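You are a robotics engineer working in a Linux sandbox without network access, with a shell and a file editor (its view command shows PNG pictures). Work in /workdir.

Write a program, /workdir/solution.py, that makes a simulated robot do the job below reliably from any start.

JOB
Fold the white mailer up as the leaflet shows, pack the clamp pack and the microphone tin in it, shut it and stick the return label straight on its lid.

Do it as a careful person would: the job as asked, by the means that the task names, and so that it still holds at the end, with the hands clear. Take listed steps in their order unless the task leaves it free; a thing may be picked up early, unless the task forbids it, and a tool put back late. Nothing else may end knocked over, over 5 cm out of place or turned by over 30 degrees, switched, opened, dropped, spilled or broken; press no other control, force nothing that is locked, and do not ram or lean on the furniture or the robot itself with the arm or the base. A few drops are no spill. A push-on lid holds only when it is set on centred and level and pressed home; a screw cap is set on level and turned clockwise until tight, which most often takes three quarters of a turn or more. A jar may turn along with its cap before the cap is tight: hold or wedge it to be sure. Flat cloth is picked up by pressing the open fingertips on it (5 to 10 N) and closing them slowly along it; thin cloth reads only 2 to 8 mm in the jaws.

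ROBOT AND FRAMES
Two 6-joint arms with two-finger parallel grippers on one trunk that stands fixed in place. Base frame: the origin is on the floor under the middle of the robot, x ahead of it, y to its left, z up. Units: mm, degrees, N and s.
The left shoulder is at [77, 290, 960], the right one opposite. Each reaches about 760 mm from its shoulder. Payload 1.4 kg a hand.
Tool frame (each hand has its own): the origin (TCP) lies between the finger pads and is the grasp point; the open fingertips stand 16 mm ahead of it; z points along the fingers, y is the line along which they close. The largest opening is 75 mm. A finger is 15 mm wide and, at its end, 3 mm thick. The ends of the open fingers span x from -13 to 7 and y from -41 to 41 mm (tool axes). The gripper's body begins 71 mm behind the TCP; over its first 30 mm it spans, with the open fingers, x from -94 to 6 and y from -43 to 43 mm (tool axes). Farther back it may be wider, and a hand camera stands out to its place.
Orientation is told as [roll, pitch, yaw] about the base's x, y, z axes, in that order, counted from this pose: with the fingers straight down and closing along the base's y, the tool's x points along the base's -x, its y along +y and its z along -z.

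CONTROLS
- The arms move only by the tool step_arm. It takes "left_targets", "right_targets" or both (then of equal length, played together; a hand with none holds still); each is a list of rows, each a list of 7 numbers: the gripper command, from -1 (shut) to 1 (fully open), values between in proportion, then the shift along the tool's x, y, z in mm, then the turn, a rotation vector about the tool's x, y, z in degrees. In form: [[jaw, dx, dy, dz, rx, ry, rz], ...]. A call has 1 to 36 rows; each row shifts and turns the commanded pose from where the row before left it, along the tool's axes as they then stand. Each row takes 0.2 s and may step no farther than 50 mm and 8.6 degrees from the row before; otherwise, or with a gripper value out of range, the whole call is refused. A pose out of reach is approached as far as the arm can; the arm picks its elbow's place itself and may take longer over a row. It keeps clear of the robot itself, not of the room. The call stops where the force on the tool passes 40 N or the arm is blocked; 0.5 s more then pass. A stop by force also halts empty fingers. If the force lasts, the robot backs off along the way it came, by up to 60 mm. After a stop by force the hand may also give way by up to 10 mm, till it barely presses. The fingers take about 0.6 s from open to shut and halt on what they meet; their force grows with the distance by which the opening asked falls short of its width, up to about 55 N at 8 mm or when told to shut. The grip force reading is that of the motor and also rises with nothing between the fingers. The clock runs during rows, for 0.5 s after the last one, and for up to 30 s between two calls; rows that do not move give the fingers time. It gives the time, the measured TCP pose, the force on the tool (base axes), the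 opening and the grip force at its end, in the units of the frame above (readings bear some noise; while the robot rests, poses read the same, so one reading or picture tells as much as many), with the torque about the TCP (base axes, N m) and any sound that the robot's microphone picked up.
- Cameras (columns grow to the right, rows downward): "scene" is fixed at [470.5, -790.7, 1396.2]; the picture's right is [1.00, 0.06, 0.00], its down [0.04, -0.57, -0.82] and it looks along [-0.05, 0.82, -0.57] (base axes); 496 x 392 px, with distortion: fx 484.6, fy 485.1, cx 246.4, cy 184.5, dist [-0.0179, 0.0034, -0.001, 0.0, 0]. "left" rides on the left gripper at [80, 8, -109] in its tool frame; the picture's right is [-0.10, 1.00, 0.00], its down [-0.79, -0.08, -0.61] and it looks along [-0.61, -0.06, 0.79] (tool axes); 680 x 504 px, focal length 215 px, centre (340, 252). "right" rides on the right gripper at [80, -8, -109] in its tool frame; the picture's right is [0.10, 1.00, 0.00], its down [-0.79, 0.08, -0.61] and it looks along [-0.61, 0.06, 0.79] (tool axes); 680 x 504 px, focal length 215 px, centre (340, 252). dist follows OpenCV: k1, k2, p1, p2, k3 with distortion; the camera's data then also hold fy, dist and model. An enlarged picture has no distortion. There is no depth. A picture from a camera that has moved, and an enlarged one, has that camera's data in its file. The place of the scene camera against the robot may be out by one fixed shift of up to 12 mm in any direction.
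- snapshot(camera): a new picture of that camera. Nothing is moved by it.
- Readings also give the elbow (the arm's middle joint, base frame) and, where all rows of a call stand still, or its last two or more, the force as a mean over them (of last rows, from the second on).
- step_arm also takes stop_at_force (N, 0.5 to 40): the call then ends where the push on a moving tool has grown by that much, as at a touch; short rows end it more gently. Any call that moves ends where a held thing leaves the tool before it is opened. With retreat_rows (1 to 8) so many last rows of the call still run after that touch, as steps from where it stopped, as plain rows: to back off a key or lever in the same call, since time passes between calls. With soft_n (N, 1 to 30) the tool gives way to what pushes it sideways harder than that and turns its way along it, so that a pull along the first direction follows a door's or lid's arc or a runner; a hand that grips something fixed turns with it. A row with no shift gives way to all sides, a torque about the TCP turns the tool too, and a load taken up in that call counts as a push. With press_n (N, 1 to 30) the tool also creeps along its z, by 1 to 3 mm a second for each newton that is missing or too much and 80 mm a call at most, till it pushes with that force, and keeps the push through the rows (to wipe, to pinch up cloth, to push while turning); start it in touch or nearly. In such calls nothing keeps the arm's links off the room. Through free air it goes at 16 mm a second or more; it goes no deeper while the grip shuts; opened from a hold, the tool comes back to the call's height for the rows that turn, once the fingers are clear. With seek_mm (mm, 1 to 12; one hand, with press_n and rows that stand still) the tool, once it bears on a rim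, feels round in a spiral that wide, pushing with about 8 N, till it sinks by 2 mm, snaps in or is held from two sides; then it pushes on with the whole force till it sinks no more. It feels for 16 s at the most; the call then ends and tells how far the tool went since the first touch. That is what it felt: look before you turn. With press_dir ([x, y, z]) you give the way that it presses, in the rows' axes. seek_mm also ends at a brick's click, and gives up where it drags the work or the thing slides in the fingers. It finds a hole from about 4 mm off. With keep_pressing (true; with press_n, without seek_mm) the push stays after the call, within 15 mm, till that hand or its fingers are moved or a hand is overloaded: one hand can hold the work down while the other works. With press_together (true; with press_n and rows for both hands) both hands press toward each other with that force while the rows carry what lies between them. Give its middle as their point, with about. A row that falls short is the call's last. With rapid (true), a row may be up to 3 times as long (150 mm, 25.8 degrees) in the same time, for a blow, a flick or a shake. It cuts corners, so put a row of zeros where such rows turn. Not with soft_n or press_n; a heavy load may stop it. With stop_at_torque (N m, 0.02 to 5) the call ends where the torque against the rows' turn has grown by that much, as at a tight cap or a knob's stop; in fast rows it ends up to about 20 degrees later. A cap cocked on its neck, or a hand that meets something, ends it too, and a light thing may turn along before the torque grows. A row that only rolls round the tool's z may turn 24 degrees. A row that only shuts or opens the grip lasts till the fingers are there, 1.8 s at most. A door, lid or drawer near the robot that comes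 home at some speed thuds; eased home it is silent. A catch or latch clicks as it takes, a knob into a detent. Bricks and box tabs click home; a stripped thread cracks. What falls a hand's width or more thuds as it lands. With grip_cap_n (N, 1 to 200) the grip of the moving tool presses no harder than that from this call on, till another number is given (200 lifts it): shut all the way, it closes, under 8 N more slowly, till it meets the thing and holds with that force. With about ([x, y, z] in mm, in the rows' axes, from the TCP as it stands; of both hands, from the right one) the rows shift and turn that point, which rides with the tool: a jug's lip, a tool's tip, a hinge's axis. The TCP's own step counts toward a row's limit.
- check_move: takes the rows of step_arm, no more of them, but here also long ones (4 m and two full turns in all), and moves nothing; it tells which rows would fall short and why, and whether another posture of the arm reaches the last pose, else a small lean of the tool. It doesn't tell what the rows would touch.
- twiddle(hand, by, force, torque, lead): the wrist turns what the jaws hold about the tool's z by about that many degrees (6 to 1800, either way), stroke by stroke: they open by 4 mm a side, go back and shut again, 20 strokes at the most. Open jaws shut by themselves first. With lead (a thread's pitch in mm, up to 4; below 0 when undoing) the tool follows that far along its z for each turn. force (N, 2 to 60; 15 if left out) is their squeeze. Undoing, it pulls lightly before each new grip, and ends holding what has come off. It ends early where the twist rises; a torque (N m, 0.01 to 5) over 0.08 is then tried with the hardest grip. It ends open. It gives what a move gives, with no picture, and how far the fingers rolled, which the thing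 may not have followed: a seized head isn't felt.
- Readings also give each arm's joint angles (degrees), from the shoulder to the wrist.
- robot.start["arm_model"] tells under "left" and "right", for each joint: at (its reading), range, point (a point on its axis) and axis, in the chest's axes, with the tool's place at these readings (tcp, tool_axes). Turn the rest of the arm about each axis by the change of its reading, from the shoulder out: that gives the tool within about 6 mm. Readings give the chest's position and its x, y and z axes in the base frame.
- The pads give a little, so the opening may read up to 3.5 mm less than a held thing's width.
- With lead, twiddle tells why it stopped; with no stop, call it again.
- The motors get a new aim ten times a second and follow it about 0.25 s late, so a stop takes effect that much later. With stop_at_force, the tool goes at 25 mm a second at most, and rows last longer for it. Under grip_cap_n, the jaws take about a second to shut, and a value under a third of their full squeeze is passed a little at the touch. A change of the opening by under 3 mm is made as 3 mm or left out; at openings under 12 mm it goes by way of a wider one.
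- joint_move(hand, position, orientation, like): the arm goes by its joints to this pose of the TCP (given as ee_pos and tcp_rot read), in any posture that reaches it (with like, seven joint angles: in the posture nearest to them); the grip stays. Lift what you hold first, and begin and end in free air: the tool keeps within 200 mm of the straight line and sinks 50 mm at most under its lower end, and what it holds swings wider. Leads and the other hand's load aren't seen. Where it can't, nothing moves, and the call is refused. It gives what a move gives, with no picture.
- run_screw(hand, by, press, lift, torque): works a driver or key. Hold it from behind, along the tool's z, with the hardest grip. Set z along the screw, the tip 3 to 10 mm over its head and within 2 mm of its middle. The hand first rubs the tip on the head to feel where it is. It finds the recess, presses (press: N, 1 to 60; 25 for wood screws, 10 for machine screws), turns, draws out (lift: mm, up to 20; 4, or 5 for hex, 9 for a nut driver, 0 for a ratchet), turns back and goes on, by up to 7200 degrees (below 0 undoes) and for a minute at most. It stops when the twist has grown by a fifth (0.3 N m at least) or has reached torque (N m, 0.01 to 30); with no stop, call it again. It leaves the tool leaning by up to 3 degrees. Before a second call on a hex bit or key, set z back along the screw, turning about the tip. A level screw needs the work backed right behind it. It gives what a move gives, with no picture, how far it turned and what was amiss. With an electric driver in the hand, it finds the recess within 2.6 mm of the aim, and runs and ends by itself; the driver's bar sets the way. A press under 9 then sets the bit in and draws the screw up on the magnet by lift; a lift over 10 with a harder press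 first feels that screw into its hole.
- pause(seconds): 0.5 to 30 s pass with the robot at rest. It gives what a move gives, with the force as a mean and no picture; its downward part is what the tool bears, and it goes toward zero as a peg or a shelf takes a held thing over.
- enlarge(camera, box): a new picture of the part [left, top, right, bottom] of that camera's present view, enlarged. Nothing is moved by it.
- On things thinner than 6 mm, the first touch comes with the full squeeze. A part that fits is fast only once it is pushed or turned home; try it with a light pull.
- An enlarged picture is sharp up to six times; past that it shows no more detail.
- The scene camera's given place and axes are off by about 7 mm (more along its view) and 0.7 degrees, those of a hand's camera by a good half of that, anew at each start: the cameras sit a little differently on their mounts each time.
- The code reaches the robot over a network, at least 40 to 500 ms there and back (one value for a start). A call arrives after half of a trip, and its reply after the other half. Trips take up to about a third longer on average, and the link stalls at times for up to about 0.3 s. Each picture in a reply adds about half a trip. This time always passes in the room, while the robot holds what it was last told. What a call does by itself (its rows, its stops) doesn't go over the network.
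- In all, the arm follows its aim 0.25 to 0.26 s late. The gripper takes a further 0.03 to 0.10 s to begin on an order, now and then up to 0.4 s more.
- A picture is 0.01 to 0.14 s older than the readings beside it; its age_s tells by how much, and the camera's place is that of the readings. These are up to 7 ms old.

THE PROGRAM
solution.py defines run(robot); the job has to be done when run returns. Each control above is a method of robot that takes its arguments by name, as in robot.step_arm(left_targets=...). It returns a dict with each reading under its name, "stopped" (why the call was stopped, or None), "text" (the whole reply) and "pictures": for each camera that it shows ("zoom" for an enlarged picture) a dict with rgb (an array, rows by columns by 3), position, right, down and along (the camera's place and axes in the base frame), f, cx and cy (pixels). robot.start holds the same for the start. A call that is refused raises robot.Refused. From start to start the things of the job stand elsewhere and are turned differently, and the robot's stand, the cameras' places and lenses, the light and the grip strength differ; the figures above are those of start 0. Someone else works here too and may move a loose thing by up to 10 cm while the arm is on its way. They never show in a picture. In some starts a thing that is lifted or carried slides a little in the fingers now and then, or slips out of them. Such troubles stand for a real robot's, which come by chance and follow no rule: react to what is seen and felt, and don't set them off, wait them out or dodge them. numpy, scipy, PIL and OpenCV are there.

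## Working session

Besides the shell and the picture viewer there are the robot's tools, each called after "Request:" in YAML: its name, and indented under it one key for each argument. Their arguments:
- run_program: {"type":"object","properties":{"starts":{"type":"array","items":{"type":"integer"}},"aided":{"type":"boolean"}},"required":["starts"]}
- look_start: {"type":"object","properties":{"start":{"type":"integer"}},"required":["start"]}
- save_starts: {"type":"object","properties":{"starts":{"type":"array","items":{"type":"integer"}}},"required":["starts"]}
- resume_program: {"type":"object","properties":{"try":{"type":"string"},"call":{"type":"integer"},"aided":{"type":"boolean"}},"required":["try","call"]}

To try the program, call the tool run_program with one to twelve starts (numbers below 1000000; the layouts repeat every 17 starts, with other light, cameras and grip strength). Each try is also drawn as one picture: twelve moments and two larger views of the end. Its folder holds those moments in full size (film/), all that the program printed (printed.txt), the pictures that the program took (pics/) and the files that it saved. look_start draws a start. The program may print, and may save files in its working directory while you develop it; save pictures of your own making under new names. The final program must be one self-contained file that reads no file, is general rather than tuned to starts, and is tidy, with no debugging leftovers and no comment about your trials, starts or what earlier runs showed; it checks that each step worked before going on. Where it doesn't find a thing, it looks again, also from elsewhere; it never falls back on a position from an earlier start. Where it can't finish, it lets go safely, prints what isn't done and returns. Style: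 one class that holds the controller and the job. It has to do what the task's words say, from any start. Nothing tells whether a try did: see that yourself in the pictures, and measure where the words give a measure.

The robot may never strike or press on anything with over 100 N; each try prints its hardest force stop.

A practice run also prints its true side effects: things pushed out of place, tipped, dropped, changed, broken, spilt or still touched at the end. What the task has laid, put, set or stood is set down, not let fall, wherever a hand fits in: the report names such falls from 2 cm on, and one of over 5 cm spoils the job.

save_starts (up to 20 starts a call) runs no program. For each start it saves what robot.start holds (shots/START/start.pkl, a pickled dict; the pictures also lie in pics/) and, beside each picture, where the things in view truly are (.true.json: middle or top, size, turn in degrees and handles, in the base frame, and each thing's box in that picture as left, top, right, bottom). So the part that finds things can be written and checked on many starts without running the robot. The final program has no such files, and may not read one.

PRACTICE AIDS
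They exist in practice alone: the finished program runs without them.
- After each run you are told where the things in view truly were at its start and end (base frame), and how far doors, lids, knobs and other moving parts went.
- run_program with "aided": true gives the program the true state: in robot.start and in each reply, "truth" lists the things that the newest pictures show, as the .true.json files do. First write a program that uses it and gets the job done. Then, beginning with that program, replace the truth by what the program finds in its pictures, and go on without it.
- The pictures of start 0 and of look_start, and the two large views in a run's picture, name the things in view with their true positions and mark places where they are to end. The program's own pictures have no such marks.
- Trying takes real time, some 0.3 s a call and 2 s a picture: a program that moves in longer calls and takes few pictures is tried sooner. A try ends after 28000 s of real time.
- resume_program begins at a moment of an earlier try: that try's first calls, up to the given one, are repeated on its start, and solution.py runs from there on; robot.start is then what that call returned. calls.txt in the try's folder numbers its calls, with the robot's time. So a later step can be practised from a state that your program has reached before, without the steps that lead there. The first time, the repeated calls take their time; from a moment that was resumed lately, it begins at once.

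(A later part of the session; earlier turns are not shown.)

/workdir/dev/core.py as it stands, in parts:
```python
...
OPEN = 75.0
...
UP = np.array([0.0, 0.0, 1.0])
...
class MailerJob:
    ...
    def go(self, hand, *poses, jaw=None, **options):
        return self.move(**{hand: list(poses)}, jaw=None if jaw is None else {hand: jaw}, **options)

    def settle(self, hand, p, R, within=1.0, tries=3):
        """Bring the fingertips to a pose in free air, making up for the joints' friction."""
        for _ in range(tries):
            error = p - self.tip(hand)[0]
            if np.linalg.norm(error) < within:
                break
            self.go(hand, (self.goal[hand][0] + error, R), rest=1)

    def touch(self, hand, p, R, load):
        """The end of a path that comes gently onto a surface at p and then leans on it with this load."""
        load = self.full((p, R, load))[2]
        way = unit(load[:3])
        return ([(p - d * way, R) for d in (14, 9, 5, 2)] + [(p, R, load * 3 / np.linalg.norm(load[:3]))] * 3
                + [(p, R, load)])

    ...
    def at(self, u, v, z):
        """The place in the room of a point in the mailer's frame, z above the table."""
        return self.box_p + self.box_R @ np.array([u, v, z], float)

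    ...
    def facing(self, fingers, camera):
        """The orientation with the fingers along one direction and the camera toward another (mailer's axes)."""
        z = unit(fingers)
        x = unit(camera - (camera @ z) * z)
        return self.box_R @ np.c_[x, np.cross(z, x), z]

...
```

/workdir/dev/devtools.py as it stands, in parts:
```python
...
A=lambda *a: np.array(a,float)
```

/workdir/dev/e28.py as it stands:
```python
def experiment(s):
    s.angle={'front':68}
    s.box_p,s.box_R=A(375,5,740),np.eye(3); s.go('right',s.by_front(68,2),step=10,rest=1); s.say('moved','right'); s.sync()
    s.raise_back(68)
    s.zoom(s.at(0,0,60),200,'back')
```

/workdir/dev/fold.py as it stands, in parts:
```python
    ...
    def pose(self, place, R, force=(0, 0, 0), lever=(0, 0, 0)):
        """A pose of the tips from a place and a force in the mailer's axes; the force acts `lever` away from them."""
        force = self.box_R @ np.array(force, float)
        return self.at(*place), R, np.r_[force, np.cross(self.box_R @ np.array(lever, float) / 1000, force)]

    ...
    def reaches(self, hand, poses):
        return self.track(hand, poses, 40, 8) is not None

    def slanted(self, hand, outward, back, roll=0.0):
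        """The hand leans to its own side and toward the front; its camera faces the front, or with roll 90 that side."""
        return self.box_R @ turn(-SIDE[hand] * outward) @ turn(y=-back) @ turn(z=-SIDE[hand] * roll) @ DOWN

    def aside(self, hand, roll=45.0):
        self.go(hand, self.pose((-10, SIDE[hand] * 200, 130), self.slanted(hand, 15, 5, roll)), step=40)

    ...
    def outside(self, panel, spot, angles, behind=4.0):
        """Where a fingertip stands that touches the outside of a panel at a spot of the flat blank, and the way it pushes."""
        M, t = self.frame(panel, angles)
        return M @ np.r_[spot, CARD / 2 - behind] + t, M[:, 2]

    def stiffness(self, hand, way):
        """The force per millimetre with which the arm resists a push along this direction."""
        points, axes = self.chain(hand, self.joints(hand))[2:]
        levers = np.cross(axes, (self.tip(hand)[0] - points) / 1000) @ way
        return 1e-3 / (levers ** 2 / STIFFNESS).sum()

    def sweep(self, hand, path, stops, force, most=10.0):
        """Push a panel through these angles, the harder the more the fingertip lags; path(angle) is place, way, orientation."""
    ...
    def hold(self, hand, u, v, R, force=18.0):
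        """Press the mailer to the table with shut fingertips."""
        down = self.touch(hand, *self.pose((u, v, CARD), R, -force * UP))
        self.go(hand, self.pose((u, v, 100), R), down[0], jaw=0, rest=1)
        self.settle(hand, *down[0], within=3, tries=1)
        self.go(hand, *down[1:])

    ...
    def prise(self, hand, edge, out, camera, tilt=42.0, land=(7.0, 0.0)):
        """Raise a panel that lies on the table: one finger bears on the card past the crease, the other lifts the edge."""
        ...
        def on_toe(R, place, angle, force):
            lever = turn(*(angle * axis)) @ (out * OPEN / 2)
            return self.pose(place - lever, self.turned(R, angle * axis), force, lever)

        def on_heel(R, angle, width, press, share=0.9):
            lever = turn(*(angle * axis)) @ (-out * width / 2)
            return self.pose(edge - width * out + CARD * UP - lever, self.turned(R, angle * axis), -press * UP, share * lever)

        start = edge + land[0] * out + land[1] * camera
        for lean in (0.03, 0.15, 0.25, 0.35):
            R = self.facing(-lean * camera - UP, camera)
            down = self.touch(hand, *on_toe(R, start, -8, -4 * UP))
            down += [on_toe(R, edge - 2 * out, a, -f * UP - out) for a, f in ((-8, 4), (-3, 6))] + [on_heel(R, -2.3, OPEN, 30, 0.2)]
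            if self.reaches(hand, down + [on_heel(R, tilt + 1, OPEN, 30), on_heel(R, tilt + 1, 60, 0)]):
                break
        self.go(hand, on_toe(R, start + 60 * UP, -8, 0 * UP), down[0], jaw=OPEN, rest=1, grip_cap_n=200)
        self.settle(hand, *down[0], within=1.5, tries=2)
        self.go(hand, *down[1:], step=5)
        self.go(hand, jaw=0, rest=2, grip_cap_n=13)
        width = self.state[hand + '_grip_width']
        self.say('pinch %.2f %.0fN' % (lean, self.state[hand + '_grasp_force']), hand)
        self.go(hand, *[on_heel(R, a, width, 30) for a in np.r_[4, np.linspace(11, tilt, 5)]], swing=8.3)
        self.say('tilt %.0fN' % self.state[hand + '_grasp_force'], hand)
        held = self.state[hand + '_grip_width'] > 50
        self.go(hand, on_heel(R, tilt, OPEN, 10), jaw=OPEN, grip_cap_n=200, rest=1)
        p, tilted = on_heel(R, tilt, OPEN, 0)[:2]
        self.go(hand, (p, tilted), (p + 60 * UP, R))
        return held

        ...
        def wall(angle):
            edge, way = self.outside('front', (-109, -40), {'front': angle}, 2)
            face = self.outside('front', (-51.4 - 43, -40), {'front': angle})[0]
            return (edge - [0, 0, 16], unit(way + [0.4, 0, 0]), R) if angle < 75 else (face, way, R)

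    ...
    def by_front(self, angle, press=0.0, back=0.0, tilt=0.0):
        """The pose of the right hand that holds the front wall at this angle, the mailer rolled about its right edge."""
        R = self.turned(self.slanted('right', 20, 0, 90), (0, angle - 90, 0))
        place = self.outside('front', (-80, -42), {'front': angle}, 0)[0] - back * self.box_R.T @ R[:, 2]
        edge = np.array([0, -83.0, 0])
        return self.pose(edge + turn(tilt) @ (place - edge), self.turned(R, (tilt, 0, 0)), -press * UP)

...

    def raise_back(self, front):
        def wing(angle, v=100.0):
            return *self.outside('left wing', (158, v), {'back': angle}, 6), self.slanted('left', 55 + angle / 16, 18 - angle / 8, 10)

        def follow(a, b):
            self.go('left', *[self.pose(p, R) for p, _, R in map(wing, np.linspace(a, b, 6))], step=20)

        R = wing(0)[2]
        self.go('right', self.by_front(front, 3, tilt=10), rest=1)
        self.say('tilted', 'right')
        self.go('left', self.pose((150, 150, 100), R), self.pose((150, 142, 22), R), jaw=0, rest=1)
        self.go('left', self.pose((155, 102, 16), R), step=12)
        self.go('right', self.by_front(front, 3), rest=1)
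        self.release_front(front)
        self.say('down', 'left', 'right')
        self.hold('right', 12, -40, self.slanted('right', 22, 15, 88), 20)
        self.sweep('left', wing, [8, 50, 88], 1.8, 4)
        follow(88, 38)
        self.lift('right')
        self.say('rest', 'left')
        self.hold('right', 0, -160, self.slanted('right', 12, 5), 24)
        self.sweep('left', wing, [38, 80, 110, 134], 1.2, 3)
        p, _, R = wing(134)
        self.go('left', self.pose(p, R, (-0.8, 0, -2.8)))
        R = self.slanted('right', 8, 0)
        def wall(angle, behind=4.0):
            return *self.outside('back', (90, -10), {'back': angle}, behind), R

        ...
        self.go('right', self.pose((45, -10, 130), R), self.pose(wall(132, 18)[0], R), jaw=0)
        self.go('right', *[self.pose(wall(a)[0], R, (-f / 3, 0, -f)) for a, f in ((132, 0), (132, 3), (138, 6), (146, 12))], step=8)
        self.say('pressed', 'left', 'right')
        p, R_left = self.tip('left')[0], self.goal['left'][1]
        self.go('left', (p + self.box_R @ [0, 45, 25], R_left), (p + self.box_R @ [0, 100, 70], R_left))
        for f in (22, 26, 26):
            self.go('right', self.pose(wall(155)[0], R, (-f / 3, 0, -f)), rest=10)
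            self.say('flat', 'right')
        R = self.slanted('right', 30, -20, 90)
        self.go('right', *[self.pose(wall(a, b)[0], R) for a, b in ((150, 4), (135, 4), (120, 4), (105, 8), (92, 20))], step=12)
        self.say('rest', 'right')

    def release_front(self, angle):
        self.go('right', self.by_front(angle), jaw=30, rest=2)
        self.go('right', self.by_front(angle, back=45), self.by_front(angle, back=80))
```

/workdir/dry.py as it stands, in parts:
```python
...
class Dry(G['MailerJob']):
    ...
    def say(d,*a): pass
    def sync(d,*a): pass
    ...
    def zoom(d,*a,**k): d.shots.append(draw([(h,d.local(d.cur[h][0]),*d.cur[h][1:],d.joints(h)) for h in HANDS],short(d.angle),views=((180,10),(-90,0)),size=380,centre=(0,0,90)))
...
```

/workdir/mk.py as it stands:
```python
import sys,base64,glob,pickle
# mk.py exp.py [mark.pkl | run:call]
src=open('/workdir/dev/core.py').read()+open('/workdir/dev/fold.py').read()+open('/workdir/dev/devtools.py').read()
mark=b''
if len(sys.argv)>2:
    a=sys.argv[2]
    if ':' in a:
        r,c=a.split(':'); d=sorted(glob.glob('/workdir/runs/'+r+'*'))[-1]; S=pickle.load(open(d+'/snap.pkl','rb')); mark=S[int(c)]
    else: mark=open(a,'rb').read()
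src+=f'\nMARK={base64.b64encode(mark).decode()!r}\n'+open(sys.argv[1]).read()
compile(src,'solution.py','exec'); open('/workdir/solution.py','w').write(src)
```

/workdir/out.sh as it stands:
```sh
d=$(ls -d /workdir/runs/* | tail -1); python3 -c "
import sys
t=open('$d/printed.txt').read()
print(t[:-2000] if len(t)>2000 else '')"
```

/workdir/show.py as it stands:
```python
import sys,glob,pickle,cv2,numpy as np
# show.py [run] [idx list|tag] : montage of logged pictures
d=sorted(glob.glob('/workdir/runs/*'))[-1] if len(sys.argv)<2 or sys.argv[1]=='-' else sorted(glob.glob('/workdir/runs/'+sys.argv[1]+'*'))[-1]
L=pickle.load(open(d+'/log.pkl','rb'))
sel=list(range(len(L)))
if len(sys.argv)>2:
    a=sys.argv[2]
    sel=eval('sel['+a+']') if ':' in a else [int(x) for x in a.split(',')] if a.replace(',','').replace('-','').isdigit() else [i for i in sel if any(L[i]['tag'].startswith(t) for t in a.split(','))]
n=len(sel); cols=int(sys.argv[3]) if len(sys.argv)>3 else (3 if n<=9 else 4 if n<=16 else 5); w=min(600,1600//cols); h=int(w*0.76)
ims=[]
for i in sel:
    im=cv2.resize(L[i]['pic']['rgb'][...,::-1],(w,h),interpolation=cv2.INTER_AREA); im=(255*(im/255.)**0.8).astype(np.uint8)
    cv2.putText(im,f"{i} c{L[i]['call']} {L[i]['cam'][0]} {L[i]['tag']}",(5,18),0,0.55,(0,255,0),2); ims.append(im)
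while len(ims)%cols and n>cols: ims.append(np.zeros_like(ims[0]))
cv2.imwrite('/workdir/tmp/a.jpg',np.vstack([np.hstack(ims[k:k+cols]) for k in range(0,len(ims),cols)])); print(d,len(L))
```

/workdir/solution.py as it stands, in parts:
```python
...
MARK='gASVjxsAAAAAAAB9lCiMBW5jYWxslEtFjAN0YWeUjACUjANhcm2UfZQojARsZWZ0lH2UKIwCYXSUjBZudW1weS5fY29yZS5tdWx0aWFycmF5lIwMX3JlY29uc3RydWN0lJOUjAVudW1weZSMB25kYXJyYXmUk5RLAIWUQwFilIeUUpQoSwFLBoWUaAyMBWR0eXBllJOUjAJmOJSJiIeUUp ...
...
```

Request:
resume_program:
  try: "045_start0"
  call: 69
  aided: true

```text
start 0: the program ran to its end; ended at 195 s after 30 calls; force stops 0; side effects: none; picture: runs/046_start0/film.png
truly, at the start (base frame, mm): white mailer middle [432.0, -7.0, 741.0], turned -121.0 degrees; clamp pack middle [454.0, 276.0, 752.0], turned -25.0 degrees; white mailer inside top [435.0, -9.0, 743.0], turned -121.0 degrees; microphone tin middle [500.0, 360.0, 752.0], turned -29.0 degrees; return label middle [460.0, -315.0, 815.0], turned -101.0 degrees; white mailer left front ear middle [417.0, 122.0, 741.0], turned to -0.0 degrees (shut 90.0, open 0.0); white mailer front wall middle [364.0, 35.0, 741.0], turned to 0.0 degrees (shut 90.0, open 0.0); white mailer right front ear middle [312.0, -54.0, 741.0], turned to -0.0 degrees (shut 90.0, open 0.0); white mailer right wall top middle [358.0, -130.0, 741.0], turned to -0.0 degrees (shut 90.0, open 0.0); white mailer right inner wall middle [342.0, -156.0, 741.0], turned to -0.0 degrees (shut 90.0, open 0.0); white mailer left outer wall middle [490.0, 89.0, 741.0], turned to -0.0 degrees (shut 90.0, open 0.0); white mailer right outer wall middle [374.0, -103.0, 741.0], turned to -0.0 degrees (shut 90.0, open 0.0); white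 mailer left wall top middle [506.0, 117.0, 741.0], turned to -0.0 degrees (shut 90.0, open 0.0); white mailer left inner wall middle [522.0, 143.0, 741.0], turned to -0.0 degrees (shut 90.0, open 0.0); white mailer right back ear middle [446.0, -135.0, 741.0], turned to 0.0 degrees (shut 90.0, open 0.0); loan tray middle [477.0, 318.0, 744.0], turned -29.0 degrees
truly, at the end (base frame, mm): white mailer middle [390.0, 14.0, 742.0], turned -92.0 degrees; clamp pack middle [453.0, 277.0, 752.0], turned -26.0 degrees; white mailer inside top [394.0, 14.0, 743.0], turned -92.0 degrees; microphone tin middle [500.0, 361.0, 752.0], turned -30.0 degrees; return label middle [460.0, -315.0, 815.0], turned -101.0 degrees; white mailer back wall middle [470.0, 12.0, 742.0], turned to 0.0 degrees (shut 90.0, open 0.0); white mailer lid middle [549.0, 9.0, 742.0], turned to -0.0 degrees (shut 90.0, open 0.0); white mailer right back ear middle [466.0, -91.0, 742.0], turned to 1.3 degrees (shut 90.0, open 0.0); white mailer right lid wing middle [546.0, -83.0, 742.0], turned to 1.3 degrees (shut 90.0, open 0.0); white mailer left back ear middle [472.0, 114.0, 742.0], turned to 1.1 degrees (shut 90.0, open 0.0); white mailer right outer wall middle [387.0, -98.0, 742.0], turned to 0.1 degrees (shut 90.0, open 0.0); white mailer front wall middle [328.0, 16.0, 768.0], turned to 67.5 degrees (shut 90.0, open 0.0); white mailer left lid wing middle [552.0, 102.0, 742.0], turned to 1.3 degrees (shut 90.0, open 0.0); white mailer left inner wall middle [395.0, 189.0, 743.0], turned to 0.0 degrees (shut 90.0, open 0.0); white mailer left outer wall middle [393.0, 126.0, 742.0], turned to 0.7 degrees (shut 90.0, open 0.0); white mailer right wall top middle [386.0, -130.0, 742.0],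 turned to -0.2 degrees (shut 90.0, open 0.0)
truly, parts that move: white mailer left front ear turns from 90 (shut) to 0 (open) degrees: -0 at the start, -0 to 0.2 on the way, 0.1 at the end; white mailer front wall turns from 90 (shut) to 0 (open) degrees: 0 at the start, 0 to 133.5 on the way, 67.5 at the end; white mailer right front ear turns from 90 (shut) to 0 (open) degrees: -0 at the start, -0.1 to -0 on the way, -0.1 at the end; white mailer right wall top turns from 90 (shut) to 0 (open) degrees: -0 at the start, -0.2 to 2.9 on the way, -0.2 at the end; white mailer right inner wall turns from 90 (shut) to 0 (open) degrees: -0 at the start, -0 to 0.2 on the way, 0.2 at the end; white mailer left outer wall turns from 90 (shut) to 0 (open) degrees: -0 at the start, -0 to 1.2 on the way, 0.7 at the end; white mailer right outer wall turns from 90 (shut) to 0 (open) degrees: -0 at the start, -0 to 2.8 on the way, 0.1 at the end; white mailer left wall top turns from 90 (shut) to 0 (open) degrees: -0 at the start, -0 to -0 on the way, 0 at the end
 70 moved R(-54.9,-39.0,29.0) d(-7,-3,-1) r(-1,1,1) F(2,1,2) w2 F=67 |box 12,8,2 y0 t0
 71 tilted R(-62.2,-46.8,34.7) d(0,-1,0) r(1,0,-0) F(-0,4,5) w2 F=67 RBe=2 Ro=3 Rt=3 |box 2,4,13 y1 t6
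 76 down L(155.6,104.1,19.0) d(-1,-2,-3) r(-0,1,-0) F(-4,0,1) w0 R(-88.8,-67.9,98.7) d(-1,-1,-1) r(-1,-0,-0) F(2,2,-1) w30 F=68 LBe=1 Lo=1 Lw=1 |box 5,6,2 y-1 t0
 80 sweep 50 1.8N lag -4 L(118.8,96.2,78.4) d(6,4,1) r(1,-2,0) F(4,-0,-2) w0 F=68 LBe=1 RBe=1 Lo=1 Rt=1 Lw=1 |box 5,6,1 y-1 t0
 81 sweep 88 1.0N lag -5 L(55.7,98.8,101.9) d(5,1,6) r(-0,-2,-0) F(-1,-1,-0) w0 F=68 LBe=1 RBe=1 Lo=1 Rt=1 |box 5,6,1 y-1 t0
 83 rest L(137.8,98.5,67.7) d(1,2,-5) r(0,0,0) F(-3,-1,1) w0 F=68 LBe=1 RBe=1 Lo=1 Rt=1 Lw=1 |box 5,6,1 y-1 t0
 87 sweep 80 1.2N lag -3 L(71.9,97.9,101.1) d(4,2,4) r(0,-2,-0) F(6,1,-2) w0 LBe=1 RBe=1 Lo=1 Lw=1 |box 5,6,2 y-1 t0
 88 sweep 110 0.6N lag -4 L(17.9,99.1,100.0) d(3,1,4) r(-0,-1,-1) F(4,1,-2) w0 F=68 LBe=1 RBe=1 Lo=1 |box 5,6,2 y-1 t0
 89 sweep 134 0.0N lag 3 L(-15.6,100.1,83.5) d(-3,-0,-1) r(-1,0,-1) F(3,1,0) w0 F=68 LBe=1 RBe=1 Lo=1 |box 5,6,2 y-1 t0
 91 let go L(-21.6,101.4,76.0) d(3,-1,6) r(-2,-1,-0) F(-1,-0,1) w0 F=68 LBe=1 Lo=1 |box 5,6,2 y-1 t0
 93 pressed L(-21.0,101.4,75.6) d(3,-1,7) r(-2,-1,-0) F(1,0,1) w0 R(-4.3,-26.7,4.1) d(26,17,22) r(4,-5,-1) F(-0,-1,6) w0 F=68 LBe=1 RBe=1 Lo=1 |box 4,6,1 y-1 t0
 95 flat R(-7.4,-27.3,1.8) d(26,17,20) r(4,-5,-1) F(7,1,15) w0 F=68 LBe=1 RBe=1 Lo=1 |box 4,6,1 y-1 t0
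 96 flat R(-9.2,-28.8,0.4) d(27,19,21) r(4,-5,-1) F(6,0,19) w0 F=68 LBe=1 RBe=1 Lo=1 |box 4,6,1 y-1 t0
 97 flat R(-9.2,-28.8,0.4) d(27,19,21) r(4,-5,-1) F(6,0,18) w0 F=68 LBe=1 RBe=1 Lo=1 |box 4,6,1 y-1 t0
 98 rest R(69.1,-10.0,43.2) d(1,0,-2) r(0,0,0) F(-9,-4,0) w0 F=68 LBe=1 RBe=1 Lo=1 Lw=1 Rw=1 |box 4,6,2 y-1 t0
```

```bash
cd /workdir && sh out.sh
```

```text
(no output)
```

```bash
cd /workdir && python3 - <<'E'
s=open('dev/fold.py').read()
s=s.replace("edge = np.array([0, -83.0, 0])","edge = np.array([0, -110.0, 0])").replace("self.by_front(front, 3, tilt=10)","self.by_front(front - 4, 1, tilt=17)")
s=s.replace("self.pose((150, 142, 22), R), jaw=0, rest=1)\n        self.go('left', self.pose((155, 102, 16), R), step=12)","self.pose((150, 142, 16), R), jaw=0, rest=1)\n        self.go('left', self.pose((155, 100, 11), R), step=12)\n        self.say('under', 'left'); self.zoom(self.at(100, 60, 20), 160, 'under')")
s=s.replace("self.pose((150, 150, 100), R)","self.pose((150, 160, 100), R)")
open('dev/fold.py','w').write(s)
E
python3 dry.py dev/e28.py 375 5 0; python3 mk.py dev/e28.py 045:69
```

```text
1 __init__:14 ljoint=13
2 __init__:14 rjoint=11
calls 29
```

Request:
resume_program:
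  try: "045_start0"
  call: 69
  aided: true

```text
start 0: the program ran to its end; ended at 197 s after 32 calls; force stops 0; side effects: none; picture: runs/047_start0/film.png
truly, at the start (base frame, mm): white mailer middle [432.0, -7.0, 741.0], turned -121.0 degrees; clamp pack middle [454.0, 276.0, 752.0], turned -25.0 degrees; white mailer inside top [435.0, -9.0, 743.0], turned -121.0 degrees; microphone tin middle [500.0, 360.0, 752.0], turned -29.0 degrees; return label middle [460.0, -315.0, 815.0], turned -101.0 degrees; white mailer left front ear middle [417.0, 122.0, 741.0], turned to -0.0 degrees (shut 90.0, open 0.0); white mailer front wall middle [364.0, 35.0, 741.0], turned to 0.0 degrees (shut 90.0, open 0.0); white mailer right front ear middle [312.0, -54.0, 741.0], turned to -0.0 degrees (shut 90.0, open 0.0); white mailer right wall top middle [358.0, -130.0, 741.0], turned to -0.0 degrees (shut 90.0, open 0.0); white mailer right inner wall middle [342.0, -156.0, 741.0], turned to -0.0 degrees (shut 90.0, open 0.0); white mailer left outer wall middle [490.0, 89.0, 741.0], turned to -0.0 degrees (shut 90.0, open 0.0); white mailer right outer wall middle [374.0, -103.0, 741.0], turned to -0.0 degrees (shut 90.0, open 0.0); white mailer left wall top middle [506.0, 117.0, 741.0], turned to -0.0 degrees (shut 90.0, open 0.0); white mailer left inner wall middle [522.0, 143.0, 741.0], turned to -0.0 degrees (shut 90.0, open 0.0); white mailer right back ear middle [446.0, -135.0, 741.0], turned to 0.0 degrees (shut 90.0, open 0.0); loan tray middle [477.0, 318.0, 744.0], turned -29.0 degrees
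truly, at the end (base frame, mm): white mailer middle [389.0, 4.0, 742.0], turned -92.0 degrees; clamp pack middle [453.0, 277.0, 752.0], turned -26.0 degrees; white mailer inside top [393.0, 4.0, 743.0], turned -92.0 degrees; microphone tin middle [500.0, 361.0, 752.0], turned -30.0 degrees; return label middle [460.0, -315.0, 815.0], turned -101.0 degrees; white mailer back wall middle [469.0, 1.0, 741.0], turned to 0.0 degrees (shut 90.0, open 0.0); white mailer lid middle [547.0, -2.0, 742.0], turned to 0.1 degrees (shut 90.0, open 0.0); white mailer right back ear middle [463.0, -101.0, 742.0], turned to 1.2 degrees (shut 90.0, open 0.0); white mailer left back ear middle [471.0, 103.0, 742.0], turned to 0.0 degrees (shut 90.0, open 0.0); white mailer front wall middle [327.0, 7.0, 768.0], turned to 68.1 degrees (shut 90.0, open 0.0); white mailer right lid wing middle [544.0, -95.0, 742.0], turned to 0.6 degrees (shut 90.0, open 0.0); white mailer right outer wall middle [384.0, -108.0, 742.0], turned to 0.0 degrees (shut 90.0, open 0.0); white mailer left lid wing middle [551.0, 91.0, 742.0], turned to 1.1 degrees (shut 90.0, open 0.0); white mailer left outer wall middle [393.0, 116.0, 742.0], turned to 0.6 degrees (shut 90.0, open 0.0); white mailer left inner wall middle [396.0, 179.0, 742.0], turned to -0.5 degrees (shut 90.0, open 0.0); white mailer right wall top middle [383.0, -140.0, 742.0], turned to -0.4 degrees (shut 90.0, open 0.0)
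truly, parts that move: white mailer left front ear turns from 90 (shut) to 0 (open) degrees: -0 at the start, -0.8 to 0.1 on the way, -0.8 at the end; white mailer front wall turns from 90 (shut) to 0 (open) degrees: 0 at the start, 0 to 72.8 on the way, 68.1 at the end; white mailer right front ear turns from 90 (shut) to 0 (open) degrees: -0 at the start, -0.1 to 0.4 on the way, -0.1 at the end; white mailer right wall top turns from 90 (shut) to 0 (open) degrees: -0 at the start, -0.4 to 8.4 on the way, -0.4 at the end; white mailer right inner wall turns from 90 (shut) to 0 (open) degrees: -0 at the start, -0 to 2.3 on the way, 0.4 at the end; white mailer left outer wall turns from 90 (shut) to 0 (open) degrees: -0 at the start, -0 to 1.7 on the way, 0.6 at the end; white mailer right outer wall turns from 90 (shut) to 0 (open) degrees: -0 at the start, -0 to 2.8 on the way, 0 at the end; white mailer left wall top turns from 90 (shut) to 0 (open) degrees: -0 at the start, -1.3 to -0 on the way, -0.7 at the end
 70 moved R(-55.6,-40.1,28.9) d(-7,-2,-1) r(-0,1,0) F(2,3,2) w2 F=67 |box 11,7,2 y1 t0
 71 tilted R(-60.9,-53.2,46.9) d(-3,0,-1) r(1,1,0) F(0,3,3) w2 F=63 Ro=3 Rt=8 Ri=2 |box 6,-1,31 y1 t13
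 73 under L(154.1,100.7,15.8) d(1,-1,-5) r(0,1,0) F(-5,0,2) w0 F=63 Ro=3 Rt=8 Ri=2 |box 6,-1,31 y1 t13
 77 down L(156.3,102.5,15.0) d(-1,-2,-4) r(-0,1,-0) F(-3,1,1) w0 R(-88.8,-67.0,99.0) d(-1,-2,-1) r(-0,-0,-1) F(2,3,-2) w30 F=68 Lt=-1 Lw=1 |box 4,-3,2 y-2 t0
 81 sweep 50 1.8N lag -4 L(117.7,95.8,77.9) d(7,4,1) r(1,-2,0) F(3,-0,-1) w0 F=68 RBe=1 Lt=-1 Rt=1 Ri=1 Lw=1 |box 4,-3,1 y-2 t0
 82 sweep 88 0.9N lag -3 L(58.1,98.0,102.9) d(3,2,5) r(-0,-2,-0) F(4,-0,-2) w0 F=68 RBe=1 Lt=-1 Rt=1 Ri=1 |box 4,-3,1 y-2 t0
 84 rest L(136.3,97.5,67.0) d(3,2,-5) r(0,1,0) F(-4,1,1) w0 F=68 RBe=1 Lt=-1 Rt=1 Lw=1 |box 4,-3,2 y-2 t0
 88 sweep 80 1.2N lag -5 L(70.2,97.4,101.4) d(6,3,4) r(0,-2,-0) F(2,0,-2) w0 LFe=-1 RBe=1 Lt=-1 Lw=1 |box 4,-3,2 y-2 t0
 89 sweep 110 0.3N lag -3 L(18.7,99.3,100.2) d(2,1,4) r(-0,-1,-1) F(4,0,-2) w0 F=68 LFe=-1 RBe=1 Lt=-1 |box 4,-3,2 y-2 t0
 90 sweep 134 0.0N lag 3 L(-15.2,99.5,83.5) d(-3,1,-1) r(-0,0,-0) F(-0,-0,2) w0 F=68 LFe=-1 RBe=1 Lt=-1 |box 4,-3,2 y-2 t0
 91 sweep 134 0.5N lag 2 L(-17.1,99.0,83.3) d(-1,1,-1) r(-0,-0,-0) F(1,-0,1) w0 F=68 LFe=-1 RBe=1 Lt=-1 |box 4,-3,2 y-2 t0
 93 let go L(-21.9,101.9,75.3) d(4,-2,7) r(-2,-0,0) F(-1,-0,2) w0 F=68 LFe=-1 RBe=1 Lt=-1 |box 4,-3,2 y-2 t0
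 95 pressed L(-21.9,101.9,75.2) d(4,-2,7) r(-2,-0,0) F(-1,-0,2) w0 R(-7.6,-27.0,4.4) d(29,17,22) r(4,-6,-1) F(5,2,5) w0 F=68 LFe=-1 RBe=1 Lt=-1 |box 4,-3,1 y-2 t0
 97 flat R(-9.9,-27.8,2.0) d(28,18,19) r(4,-6,-1) F(5,1,15) w0 F=68 LFe=-1 RBe=1 |box 4,-3,1 y-2 t0
 98 flat R(-12.6,-29.1,0.4) d(31,19,21) r(5,-6,-1) F(5,0,20) w0 F=68 LFe=-1 RBe=1 |box 4,-3,1 y-2 t0
 99 flat R(-12.6,-29.1,0.4) d(31,19,21) r(5,-6,-1) F(7,1,20) w0 F=68 LFe=-1 RBe=1 |box 4,-3,1 y-2 t0
100 rest R(73.9,-7.3,46.0) d(-4,-3,-5) r(-0,1,-0) F(-7,-2,1) w0 F=68 RBe=1 Lw=1 |box 4,-3,2 y-2 t0
```

```bash
cd /workdir && sh out.sh
```

```text
(no output)
```

```bash
cd /workdir && python3 show.py - 0:2 2; python3 - <<'E'
import pickle,glob
L=pickle.load(open('/workdir/runs/047_start0/log.pkl','rb'))
for t in L[0]['truth']: print(t['name'],t['centre'],t.get('now'),t.get('tilt'))
E
```

```text
/workdir/runs/047_start0 2
white mailer [391.0, 6.0, 771.0] None 13
clamp pack [453.0, 277.0, 752.0] None 0Traceback (most recent call last):
  File "<stdin>", line 3, in <module>
KeyError: 'centre'
```

View /workdir/tmp/a.jpg

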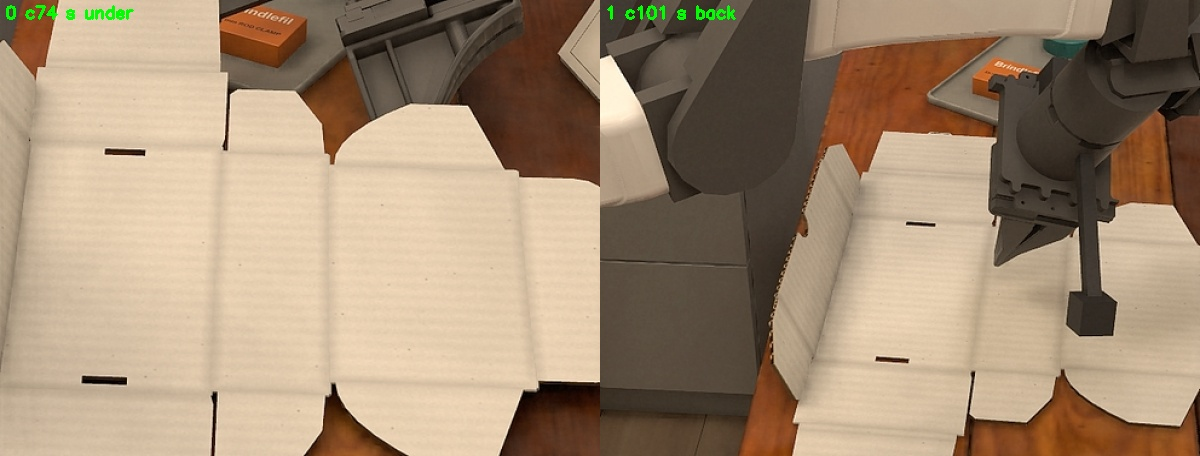

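```bash
cd /workdir && python3 - <<'E'
s=open('dev/fold.py').read()
a=s.index("    def raise_back(self"); b=s.index("        self.sweep('left', wing, [8, 50, 88]")
s=s[:a]+'''    def raise_back(self):
        def wing(angle):
            spot = self.outside('left wing', (160, 96), {'back': angle, 'left wing': 28}, 5)[0]
            way = self.outside('back', (0, 0), {'back': angle})[1]
            return spot, way, self.slanted('left', 55 + angle / 16, 18 - angle / 8, 10)

        def follow(a, b):
            self.go('left', *[self.pose(p, R) for p, _, R in map(wing, np.linspace(a, b, 6))], step=20)

        R = wing(0)[2]
        self.hold('right', 12, -40, self.slanted('right', 22, 15, 88), 20)
        self.go('left', self.pose((165, 150, 100), R), self.pose((165, 140, 16), R), jaw=0, rest=1)
        self.go('left', self.pose((165, 134, 4), R, -UP), self.pose((165, 110, 4), R, (0, -1.5, -1)), self.pose((162, 96, 8), R, (0, -1.5, 0)), step=8)
        self.say('under', 'left')
'''+s[b:]
open('dev/fold.py','w').write(s)
E
cat > dev/e29.py <<'E'
def experiment(s):
    s.angle={'front':68}
    if MARK:
        s.release_front(68); s.aside('right'); s.sync()
        for k in range(3):
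            if s.prise('left',(170,120.4),(0,1),(-1,0),44): break
        s.say('prised'); s.sync()
    s.raise_back()
    s.zoom(s.at(0,0,60),200,'back')
E
python3 dry.py dev/e29.py 390 5 0; python3 mk.py dev/e29.py 045:69
```

```text
1 __init__:14 ljoint=13
2 __init__:14 rjoint=11
UNREACHABLE right raise_back:590 4
calls 24
```

Request:
resume_program:
  try: "045_start0"
  call: 69
  aided: true

```text
start 0: the program ran to its end; ended at 144 s after 6 calls; force stops 0; side effects: ml box lid is still touched; picture: runs/048_start0/film.png
truly, at the start (base frame, mm): white mailer middle [432.0, -7.0, 741.0], turned -121.0 degrees; clamp pack middle [454.0, 276.0, 752.0], turned -25.0 degrees; white mailer inside top [435.0, -9.0, 743.0], turned -121.0 degrees; microphone tin middle [500.0, 360.0, 752.0], turned -29.0 degrees; return label middle [460.0, -315.0, 815.0], turned -101.0 degrees; white mailer left front ear middle [417.0, 122.0, 741.0], turned to -0.0 degrees (shut 90.0, open 0.0); white mailer front wall middle [364.0, 35.0, 741.0], turned to 0.0 degrees (shut 90.0, open 0.0); white mailer right front ear middle [312.0, -54.0, 741.0], turned to -0.0 degrees (shut 90.0, open 0.0); white mailer right wall top middle [358.0, -130.0, 741.0], turned to -0.0 degrees (shut 90.0, open 0.0); white mailer right inner wall middle [342.0, -156.0, 741.0], turned to -0.0 degrees (shut 90.0, open 0.0); white mailer left outer wall middle [490.0, 89.0, 741.0], turned to -0.0 degrees (shut 90.0, open 0.0); white mailer right outer wall middle [374.0, -103.0, 741.0], turned to -0.0 degrees (shut 90.0, open 0.0); white mailer left wall top middle [506.0, 117.0, 741.0], turned to -0.0 degrees (shut 90.0, open 0.0); white mailer left inner wall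 middle [522.0, 143.0, 741.0], turned to -0.0 degrees (shut 90.0, open 0.0); white mailer right back ear middle [446.0, -135.0, 741.0], turned to 0.0 degrees (shut 90.0, open 0.0); loan tray middle [477.0, 318.0, 744.0], turned -29.0 degrees
truly, at the end (base frame, mm): white mailer middle [395.0, 12.0, 742.0], turned -94.0 degrees; clamp pack middle [453.0, 277.0, 752.0], turned -26.0 degrees; white mailer inside top [399.0, 12.0, 743.0], turned -94.0 degrees; microphone tin middle [500.0, 361.0, 752.0], turned -30.0 degrees; return label middle [460.0, -315.0, 815.0], turned -101.0 degrees; white mailer left lid wing middle [560.0, 94.0, 742.0], turned to 0.1 degrees (shut 90.0, open 0.0); white mailer left back ear middle [480.0, 109.0, 742.0], turned to 0.0 degrees (shut 90.0, open 0.0); white mailer lid middle [553.0, 1.0, 741.0], turned to 0.0 degrees (shut 90.0, open 0.0); white mailer tuck flap middle [628.0, -4.0, 742.0], turned to 0.1 degrees (shut 90.0, open 0.0); white mailer back wall middle [475.0, 6.0, 741.0], turned to -0.0 degrees (shut 90.0, open 0.0); white mailer right inner wall middle [383.0, -163.0, 742.0], turned to 0.0 degrees (shut 90.0, open 0.0); white mailer right wall top middle [385.0, -132.0, 742.0], turned to 0.0 degrees (shut 90.0, open 0.0); white mailer right front ear middle [327.0, -86.0, 767.0], turned to -0.0 degrees (shut 90.0, open 0.0); white mailer left outer wall middle [403.0, 124.0, 742.0], turned to 0.0 degrees (shut 90.0, open 0.0); white mailer right outer wall middle [388.0, -100.0, 742.0], turned to 0.0 degrees (shut 90.0, open 0.0); white mailer left wall top middle [405.0, 155.0, 742.0], turned to -0.0 degrees (shut 90.0, open 0.0)
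truly, parts that move: white mailer left front ear turns from 90 (shut) to 0 (open) degrees: -0 at the start, -0 to 0.1 on the way, 0.1 at the end; white mailer front wall turns from 90 (shut) to 0 (open) degrees: 0 at the start, 0 to 67.9 on the way, 67.9 at the end; white mailer right front ear turns from 90 (shut) to 0 (open) degrees: -0 at the start, -0 to -0 on the way, -0 at the end; white mailer right wall top turns from 90 (shut) to 0 (open) degrees: -0 at the start, -0 to -0 on the way, 0 at the end; white mailer right inner wall turns from 90 (shut) to 0 (open) degrees: -0 at the start, -0 to -0 on the way, 0 at the end; white mailer left outer wall turns from 90 (shut) to 0 (open) degrees: -0 at the start, -0 to -0 on the way, 0 at the end; white mailer right outer wall turns from 90 (shut) to 0 (open) degrees: -0 at the start, -0 to -0 on the way, 0 at the end; white mailer left wall top turns from 90 (shut) to 0 (open) degrees: -0 at the start, -0 to -0 on the way, -0 at the end
   ! 75 stopped in row 17 (left hand): the arm was blocked (hand on something outside); the commanded pose is now the measured one
 75 ABORT L(169.6,88.9,4.1) d(0,0,0) r(0,0,0) F(0,1,4) w75 R(-10.1,-199.6,130.4) d(0,0,0) r(0,0,0) F(0,-0,-1) w30  |box 1,5,2 y1 t0
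ERR stopped in row 17 (left hand): the arm was blocked (hand on something outside); the commanded pose is now the measured one ['experiment:689', 'prise:506', 'go:203', 'move:626']
```

```bash
cd /workdir && sh out.sh
```

```text
(no output)
```

```bash
cd /workdir && cat hist.py; python3 hist.py - 75 | cut -c1-400 | head -30; python3 - <<'E'
import pickle,glob,numpy as np
from scipy.spatial.transform import Rotation
np.set_printoptions(precision=0,suppress=True)
for r in ('030','032','042','045','047','048'):
    H,arm=pickle.load(open(glob.glob(f'/workdir/runs/{r}*')[0]+'/hist.pkl','rb'))
    o=[]
    for h in H:
        for hand in ('left','right'):
            d=h['cmd'][hand][0]-h['state'][hand+'_ee_pos']
            if np.linalg.norm(d)>55: o.append(f"{h['call']}{hand[0]}:{np.linalg.norm(d):.0f}")
    print(r,' '.join(o[:14]))
E
```

```text
import sys,glob,pickle,numpy as np
np.set_printoptions(precision=1,suppress=True,linewidth=200)
d=sorted(glob.glob('/workdir/runs/'+(sys.argv[1] if sys.argv[1]!='-' else '')+'*'))[-1]
H,arm=pickle.load(open(d+'/hist.pkl','rb'))
for h in H:
    if str(h['call']) in sys.argv[2:]: print(h['call'],h['state']['text'][:1200],'\n cmd',{k:v[0] for k,v in h['cmd'].items()})
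75 time: 143.7
left_ee_pos: [567.3, 90.8, 758.2]
left_tcp_rot: [-1.9, -18.1, -3.7]
left_ft_force: [0.3, 1.3, 4.2]
left_torque: [-0.21, 0.0, 0.02]
left_grip_width: 74.6
left_grasp_force: 0.1
left_joint angles: [22.2, 69.9, 0.0, 45.4, 46.9, 93.8, 17.6]
left_elbow: [308.0, 199.0, 1051.0]
right_ee_pos: [369.0, -185.7, 887.9]
right_tcp_rot: [7.1, -15.0, 37.7]
right_ft_force: [0.3, -0.4, -0.6]
right_torque: [-0.02, 0.02, 0.01]
right_grip_width: 30.4
right_grasp_force: 0.1
right_joint angles: [17.0, 14.0, 0.0, 109.5, 45.0, 78.1, -20.4]
right_elbow: [139.9, -275.8, 1215.9]
left joints allow a turn about the tool's z of: [140.0, -100.0]
chest position: [0.1, -0.0, 959.9]
chest axes: [[1.0, 0.0, 0.0001], [0.0, 1.0, 0.0], [-0.0001, 0.0, 1.0]]
stops so far: 1
stopped in row 17 (left hand): the arm was blocked (hand on something outside); the commanded pose is now the measured one 
 cmd {'left': array([567.3,  90.8, 758.2]), 'right': array([ 369. , -185.7,  887.9])}
030 85r:72 87r:71 89r:75 95r:81 97r:80 99r:83 105r:84 107r:80 109r:78 115r:80 116r:79 117r:82 122r:82 123r:79
032 112l:104 113l:103 114l:103 115l:103 116l:103 117l:103 118l:103 119l:103 119r:75 120l:103 121l:103 122l:103 123l:103 124l:103
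042 121l:104 123l:104 123r:75 124l:104 125l:104 125r:75 126l:104 127l:104 127r:107 128l:104
045 45r:87 46r:86 47r:107 53l:109 54l:109 55l:109 56l:109 57l:109 58l:109 59l:109 60l:109 61l:109
047 80r:100 81r:100 82r:100 83r:100 87r:59 88r:59 89r:59 90r:59 91r:59 92r:59 97r:71 98r:86 99r:86
048 
```

```bash
cd /workdir && python3 - <<'E'
s=open('dev/fold.py').read()
a=s.index("        start = edge + land[0]"); b=s.index("        held = self.state[hand")
s=s[:a]+'''        start = edge + land[0] * out + land[1] * camera
        for lean in (0.03, 0.15, 0.25, 0.35):
            R = self.facing(-lean * camera - UP, camera)
            down = self.touch(hand, *on_toe(R, start, -8, -4 * UP))
            down += [on_toe(R, edge - 2 * out, a, -f * UP - out) for a, f in ((-8, 4), (-3, 6))]
            if self.reaches(hand, down + [on_heel(R, -2.3, OPEN, 20, 0.2), on_heel(R, tilt + 1, OPEN, 20), on_heel(R, tilt + 1, 60, 0)]):
                break
        self.go(hand, on_toe(R, start + 60 * UP, -8, 0 * UP), down[0], jaw=OPEN, rest=1, grip_cap_n=200)
        self.settle(hand, *down[0], within=1.5, tries=2)
        press = min(30, 98 * self.stiffness(hand, UP))
        self.go(hand, *down[1:], on_heel(R, -2.3, OPEN, press, 0.2), step=5)
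        self.go(hand, jaw=0, rest=2, grip_cap_n=0.43 * press)
        width = self.state[hand + '_grip_width']
        self.say('pinch %.2f %.0fN %.0fN' % (lean, press, self.state[hand + '_grasp_force']), hand)
        self.go(hand, *[on_heel(R, a, width, press) for a in np.r_[4, np.linspace(11, tilt, 5)]], swing=8.3)
        self.say('tilt %.0fN' % self.state[hand + '_grasp_force'], hand)
'''+s[b:]
s=s.replace("        R = self.slanted('right', 30, -20, 90)\n","        R = self.slanted('right', 35, -8, 70)\n")
open('dev/fold.py','w').write(s)
E
python3 dry.py dev/e29.py 390 5 0; python3 mk.py dev/e29.py 045:69
```

```text
1 __init__:14 ljoint=13
2 __init__:14 rjoint=11
calls 24
```

Request:
resume_program:
  try: "045_start0"
  call: 69
  aided: true

```text
start 0: the program ran to its end; ended at 149 s after 7 calls; force stops 0; side effects: ml box lid is still touched; ml box left dust is still touched; picture: runs/049_start0/film.png
truly, at the start (base frame, mm): white mailer middle [432.0, -7.0, 741.0], turned -121.0 degrees; clamp pack middle [454.0, 276.0, 752.0], turned -25.0 degrees; white mailer inside top [435.0, -9.0, 743.0], turned -121.0 degrees; microphone tin middle [500.0, 360.0, 752.0], turned -29.0 degrees; return label middle [460.0, -315.0, 815.0], turned -101.0 degrees; white mailer left front ear middle [417.0, 122.0, 741.0], turned to -0.0 degrees (shut 90.0, open 0.0); white mailer front wall middle [364.0, 35.0, 741.0], turned to 0.0 degrees (shut 90.0, open 0.0); white mailer right front ear middle [312.0, -54.0, 741.0], turned to -0.0 degrees (shut 90.0, open 0.0); white mailer right wall top middle [358.0, -130.0, 741.0], turned to -0.0 degrees (shut 90.0, open 0.0); white mailer right inner wall middle [342.0, -156.0,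 741.0], turned to -0.0 degrees (shut 90.0, open 0.0); white mailer left outer wall middle [490.0, 89.0, 741.0], turned to -0.0 degrees (shut 90.0, open 0.0); white mailer right outer wall middle [374.0, -103.0, 741.0], turned to -0.0 degrees (shut 90.0, open 0.0); white mailer left wall top middle [506.0, 117.0, 741.0], turned to -0.0 degrees (shut 90.0, open 0.0); white mailer left inner wall middle [522.0, 143.0, 741.0], turned to -0.0 degrees (shut 90.0, open 0.0); white mailer right back ear middle [446.0, -135.0, 741.0], turned to 0.0 degrees (shut 90.0, open 0.0); loan tray middle [477.0, 318.0, 744.0], turned -29.0 degrees
truly, at the end (base frame, mm): white mailer middle [395.0, 14.0, 742.0], turned -94.0 degrees; clamp pack middle [453.0, 277.0, 752.0], turned -26.0 degrees; white mailer inside top [399.0, 13.0, 743.0], turned -94.0 degrees; microphone tin middle [500.0, 361.0, 752.0], turned -30.0 degrees; return label middle [460.0, -315.0, 815.0], turned -101.0 degrees; white mailer left lid wing middle [560.0, 96.0, 741.0], turned to 0.0 degrees (shut 90.0, open 0.0); white mailer lid middle [554.0, 4.0, 741.0], turned to 0.0 degrees (shut 90.0, open 0.0); white mailer left back ear middle [480.0, 111.0, 742.0], turned to 0.1 degrees (shut 90.0, open 0.0); white mailer tuck flap middle [628.0, -1.0, 742.0], turned to 0.1 degrees (shut 90.0, open 0.0); white mailer back wall middle [475.0, 9.0, 742.0], turned to -0.0 degrees (shut 90.0, open 0.0); white mailer right inner wall middle [384.0, -161.0, 742.0], turned to 0.0 degrees (shut 90.0, open 0.0); white mailer right wall top middle [386.0, -130.0, 742.0], turned to 0.0 degrees (shut 90.0, open 0.0); white mailer right front ear middle [327.0, -85.0, 767.0], turned to -0.0 degrees (shut 90.0, open 0.0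); white mailer left outer wall middle [403.0, 125.0, 742.0], turned to 0.0 degrees (shut 90.0, open 0.0); white mailer right outer wall middle [388.0, -98.0, 742.0], turned to 0.0 degrees (shut 90.0, open 0.0); white mailer left wall top middle [405.0, 157.0, 742.0], turned to 0.0 degrees (shut 90.0, open 0.0)
truly, parts that move: white mailer left front ear turns from 90 (shut) to 0 (open) degrees: -0 at the start, -0 to 0.1 on the way, 0.1 at the end; white mailer front wall turns from 90 (shut) to 0 (open) degrees: 0 at the start, 0 to 67.9 on the way, 67.9 at the end; white mailer right front ear turns from 90 (shut) to 0 (open) degrees: -0 at the start, -0 to -0 on the way, -0 at the end; white mailer right wall top turns from 90 (shut) to 0 (open) degrees: -0 at the start, -0 to -0 on the way, 0 at the end; white mailer right inner wall turns from 90 (shut) to 0 (open) degrees: -0 at the start, -0 to -0 on the way, 0 at the end; white mailer left outer wall turns from 90 (shut) to 0 (open) degrees: -0 at the start, -0 to -0 on the way, 0 at the end; white mailer right outer wall turns from 90 (shut) to 0 (open) degrees: -0 at the start, -0 to -0 on the way, 0 at the end; white mailer left wall top turns from 90 (shut) to 0 (open) degrees: -0 at the start, -0 to -0 on the way, 0 at the end
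 76 pinch 0.35 19N 10N L(166.7,90.0,0.5) d(3,-7,1) r(-1,-1,-1) F(2,1,20) w63  |box 1,7,2 y1 t0
ERR a pose is out of reach ['experiment:690', 'prise:511', 'go:203', 'move:624', 'move:178']
```

```bash
cd /workdir && sh out.sh
```

```text
(no output)
```

```bash
cd /workdir && python3 - <<'E'
s=open('dev/fold.py').read()
a=s.index("    def raise_back(self")
s=s[:a]+'''    def bend_wing(self, front):
        """Turn the left wing up, so that a finger gets under it; the right hand holds the front wall."""
        def astride(lean, v, z, jaw):
            return *self.pose((165, v, z), self.slanted('left', lean, 18, 10)), jaw

        self.go('right', self.by_front(front - 4, 1, tilt=17), rest=1)
        self.go('left', astride(55, 150, 110, 50), astride(55, 130, 45, 50), rest=1)
        self.go('left', astride(55, 84, 45, 50), step=12)
        self.say('astride', 'left', 'right'); self.zoom(self.at(140, 90, 40), 100, 'astride')
        self.go('left', astride(45, 86, 55, 30), astride(35, 84, 62, 0), astride(18, 76, 66, 0), step=8, swing=4, rest=2)
        self.say('bent', 'left', 'right')
        self.go('left', astride(18, 76, 66, 40), rest=2)
        self.go('left', astride(30, 115, 125, 40))
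        self.go('right', self.by_front(front, 3), rest=1)

'''+s[a:]
open('dev/fold.py','w').write(s)
E
cat > dev/e29.py <<'E'
def experiment(s):
    s.angle={'front':68}
    s.box_p,s.box_R=A(365,5,740),np.eye(3); s.go('right',s.by_front(68,2),step=10,rest=1); s.sync()
    s.bend_wing(68); s.release_front(68); s.say('down'); s.sync()
    s.raise_back()
    s.zoom(s.at(0,0,60),200,'back')
E
python3 dry.py dev/e29.py 390 5 0; python3 mk.py dev/e29.py 045:69
```

```text
1 __init__:14 ljoint=13
2 __init__:14 rjoint=11
calls 34
```

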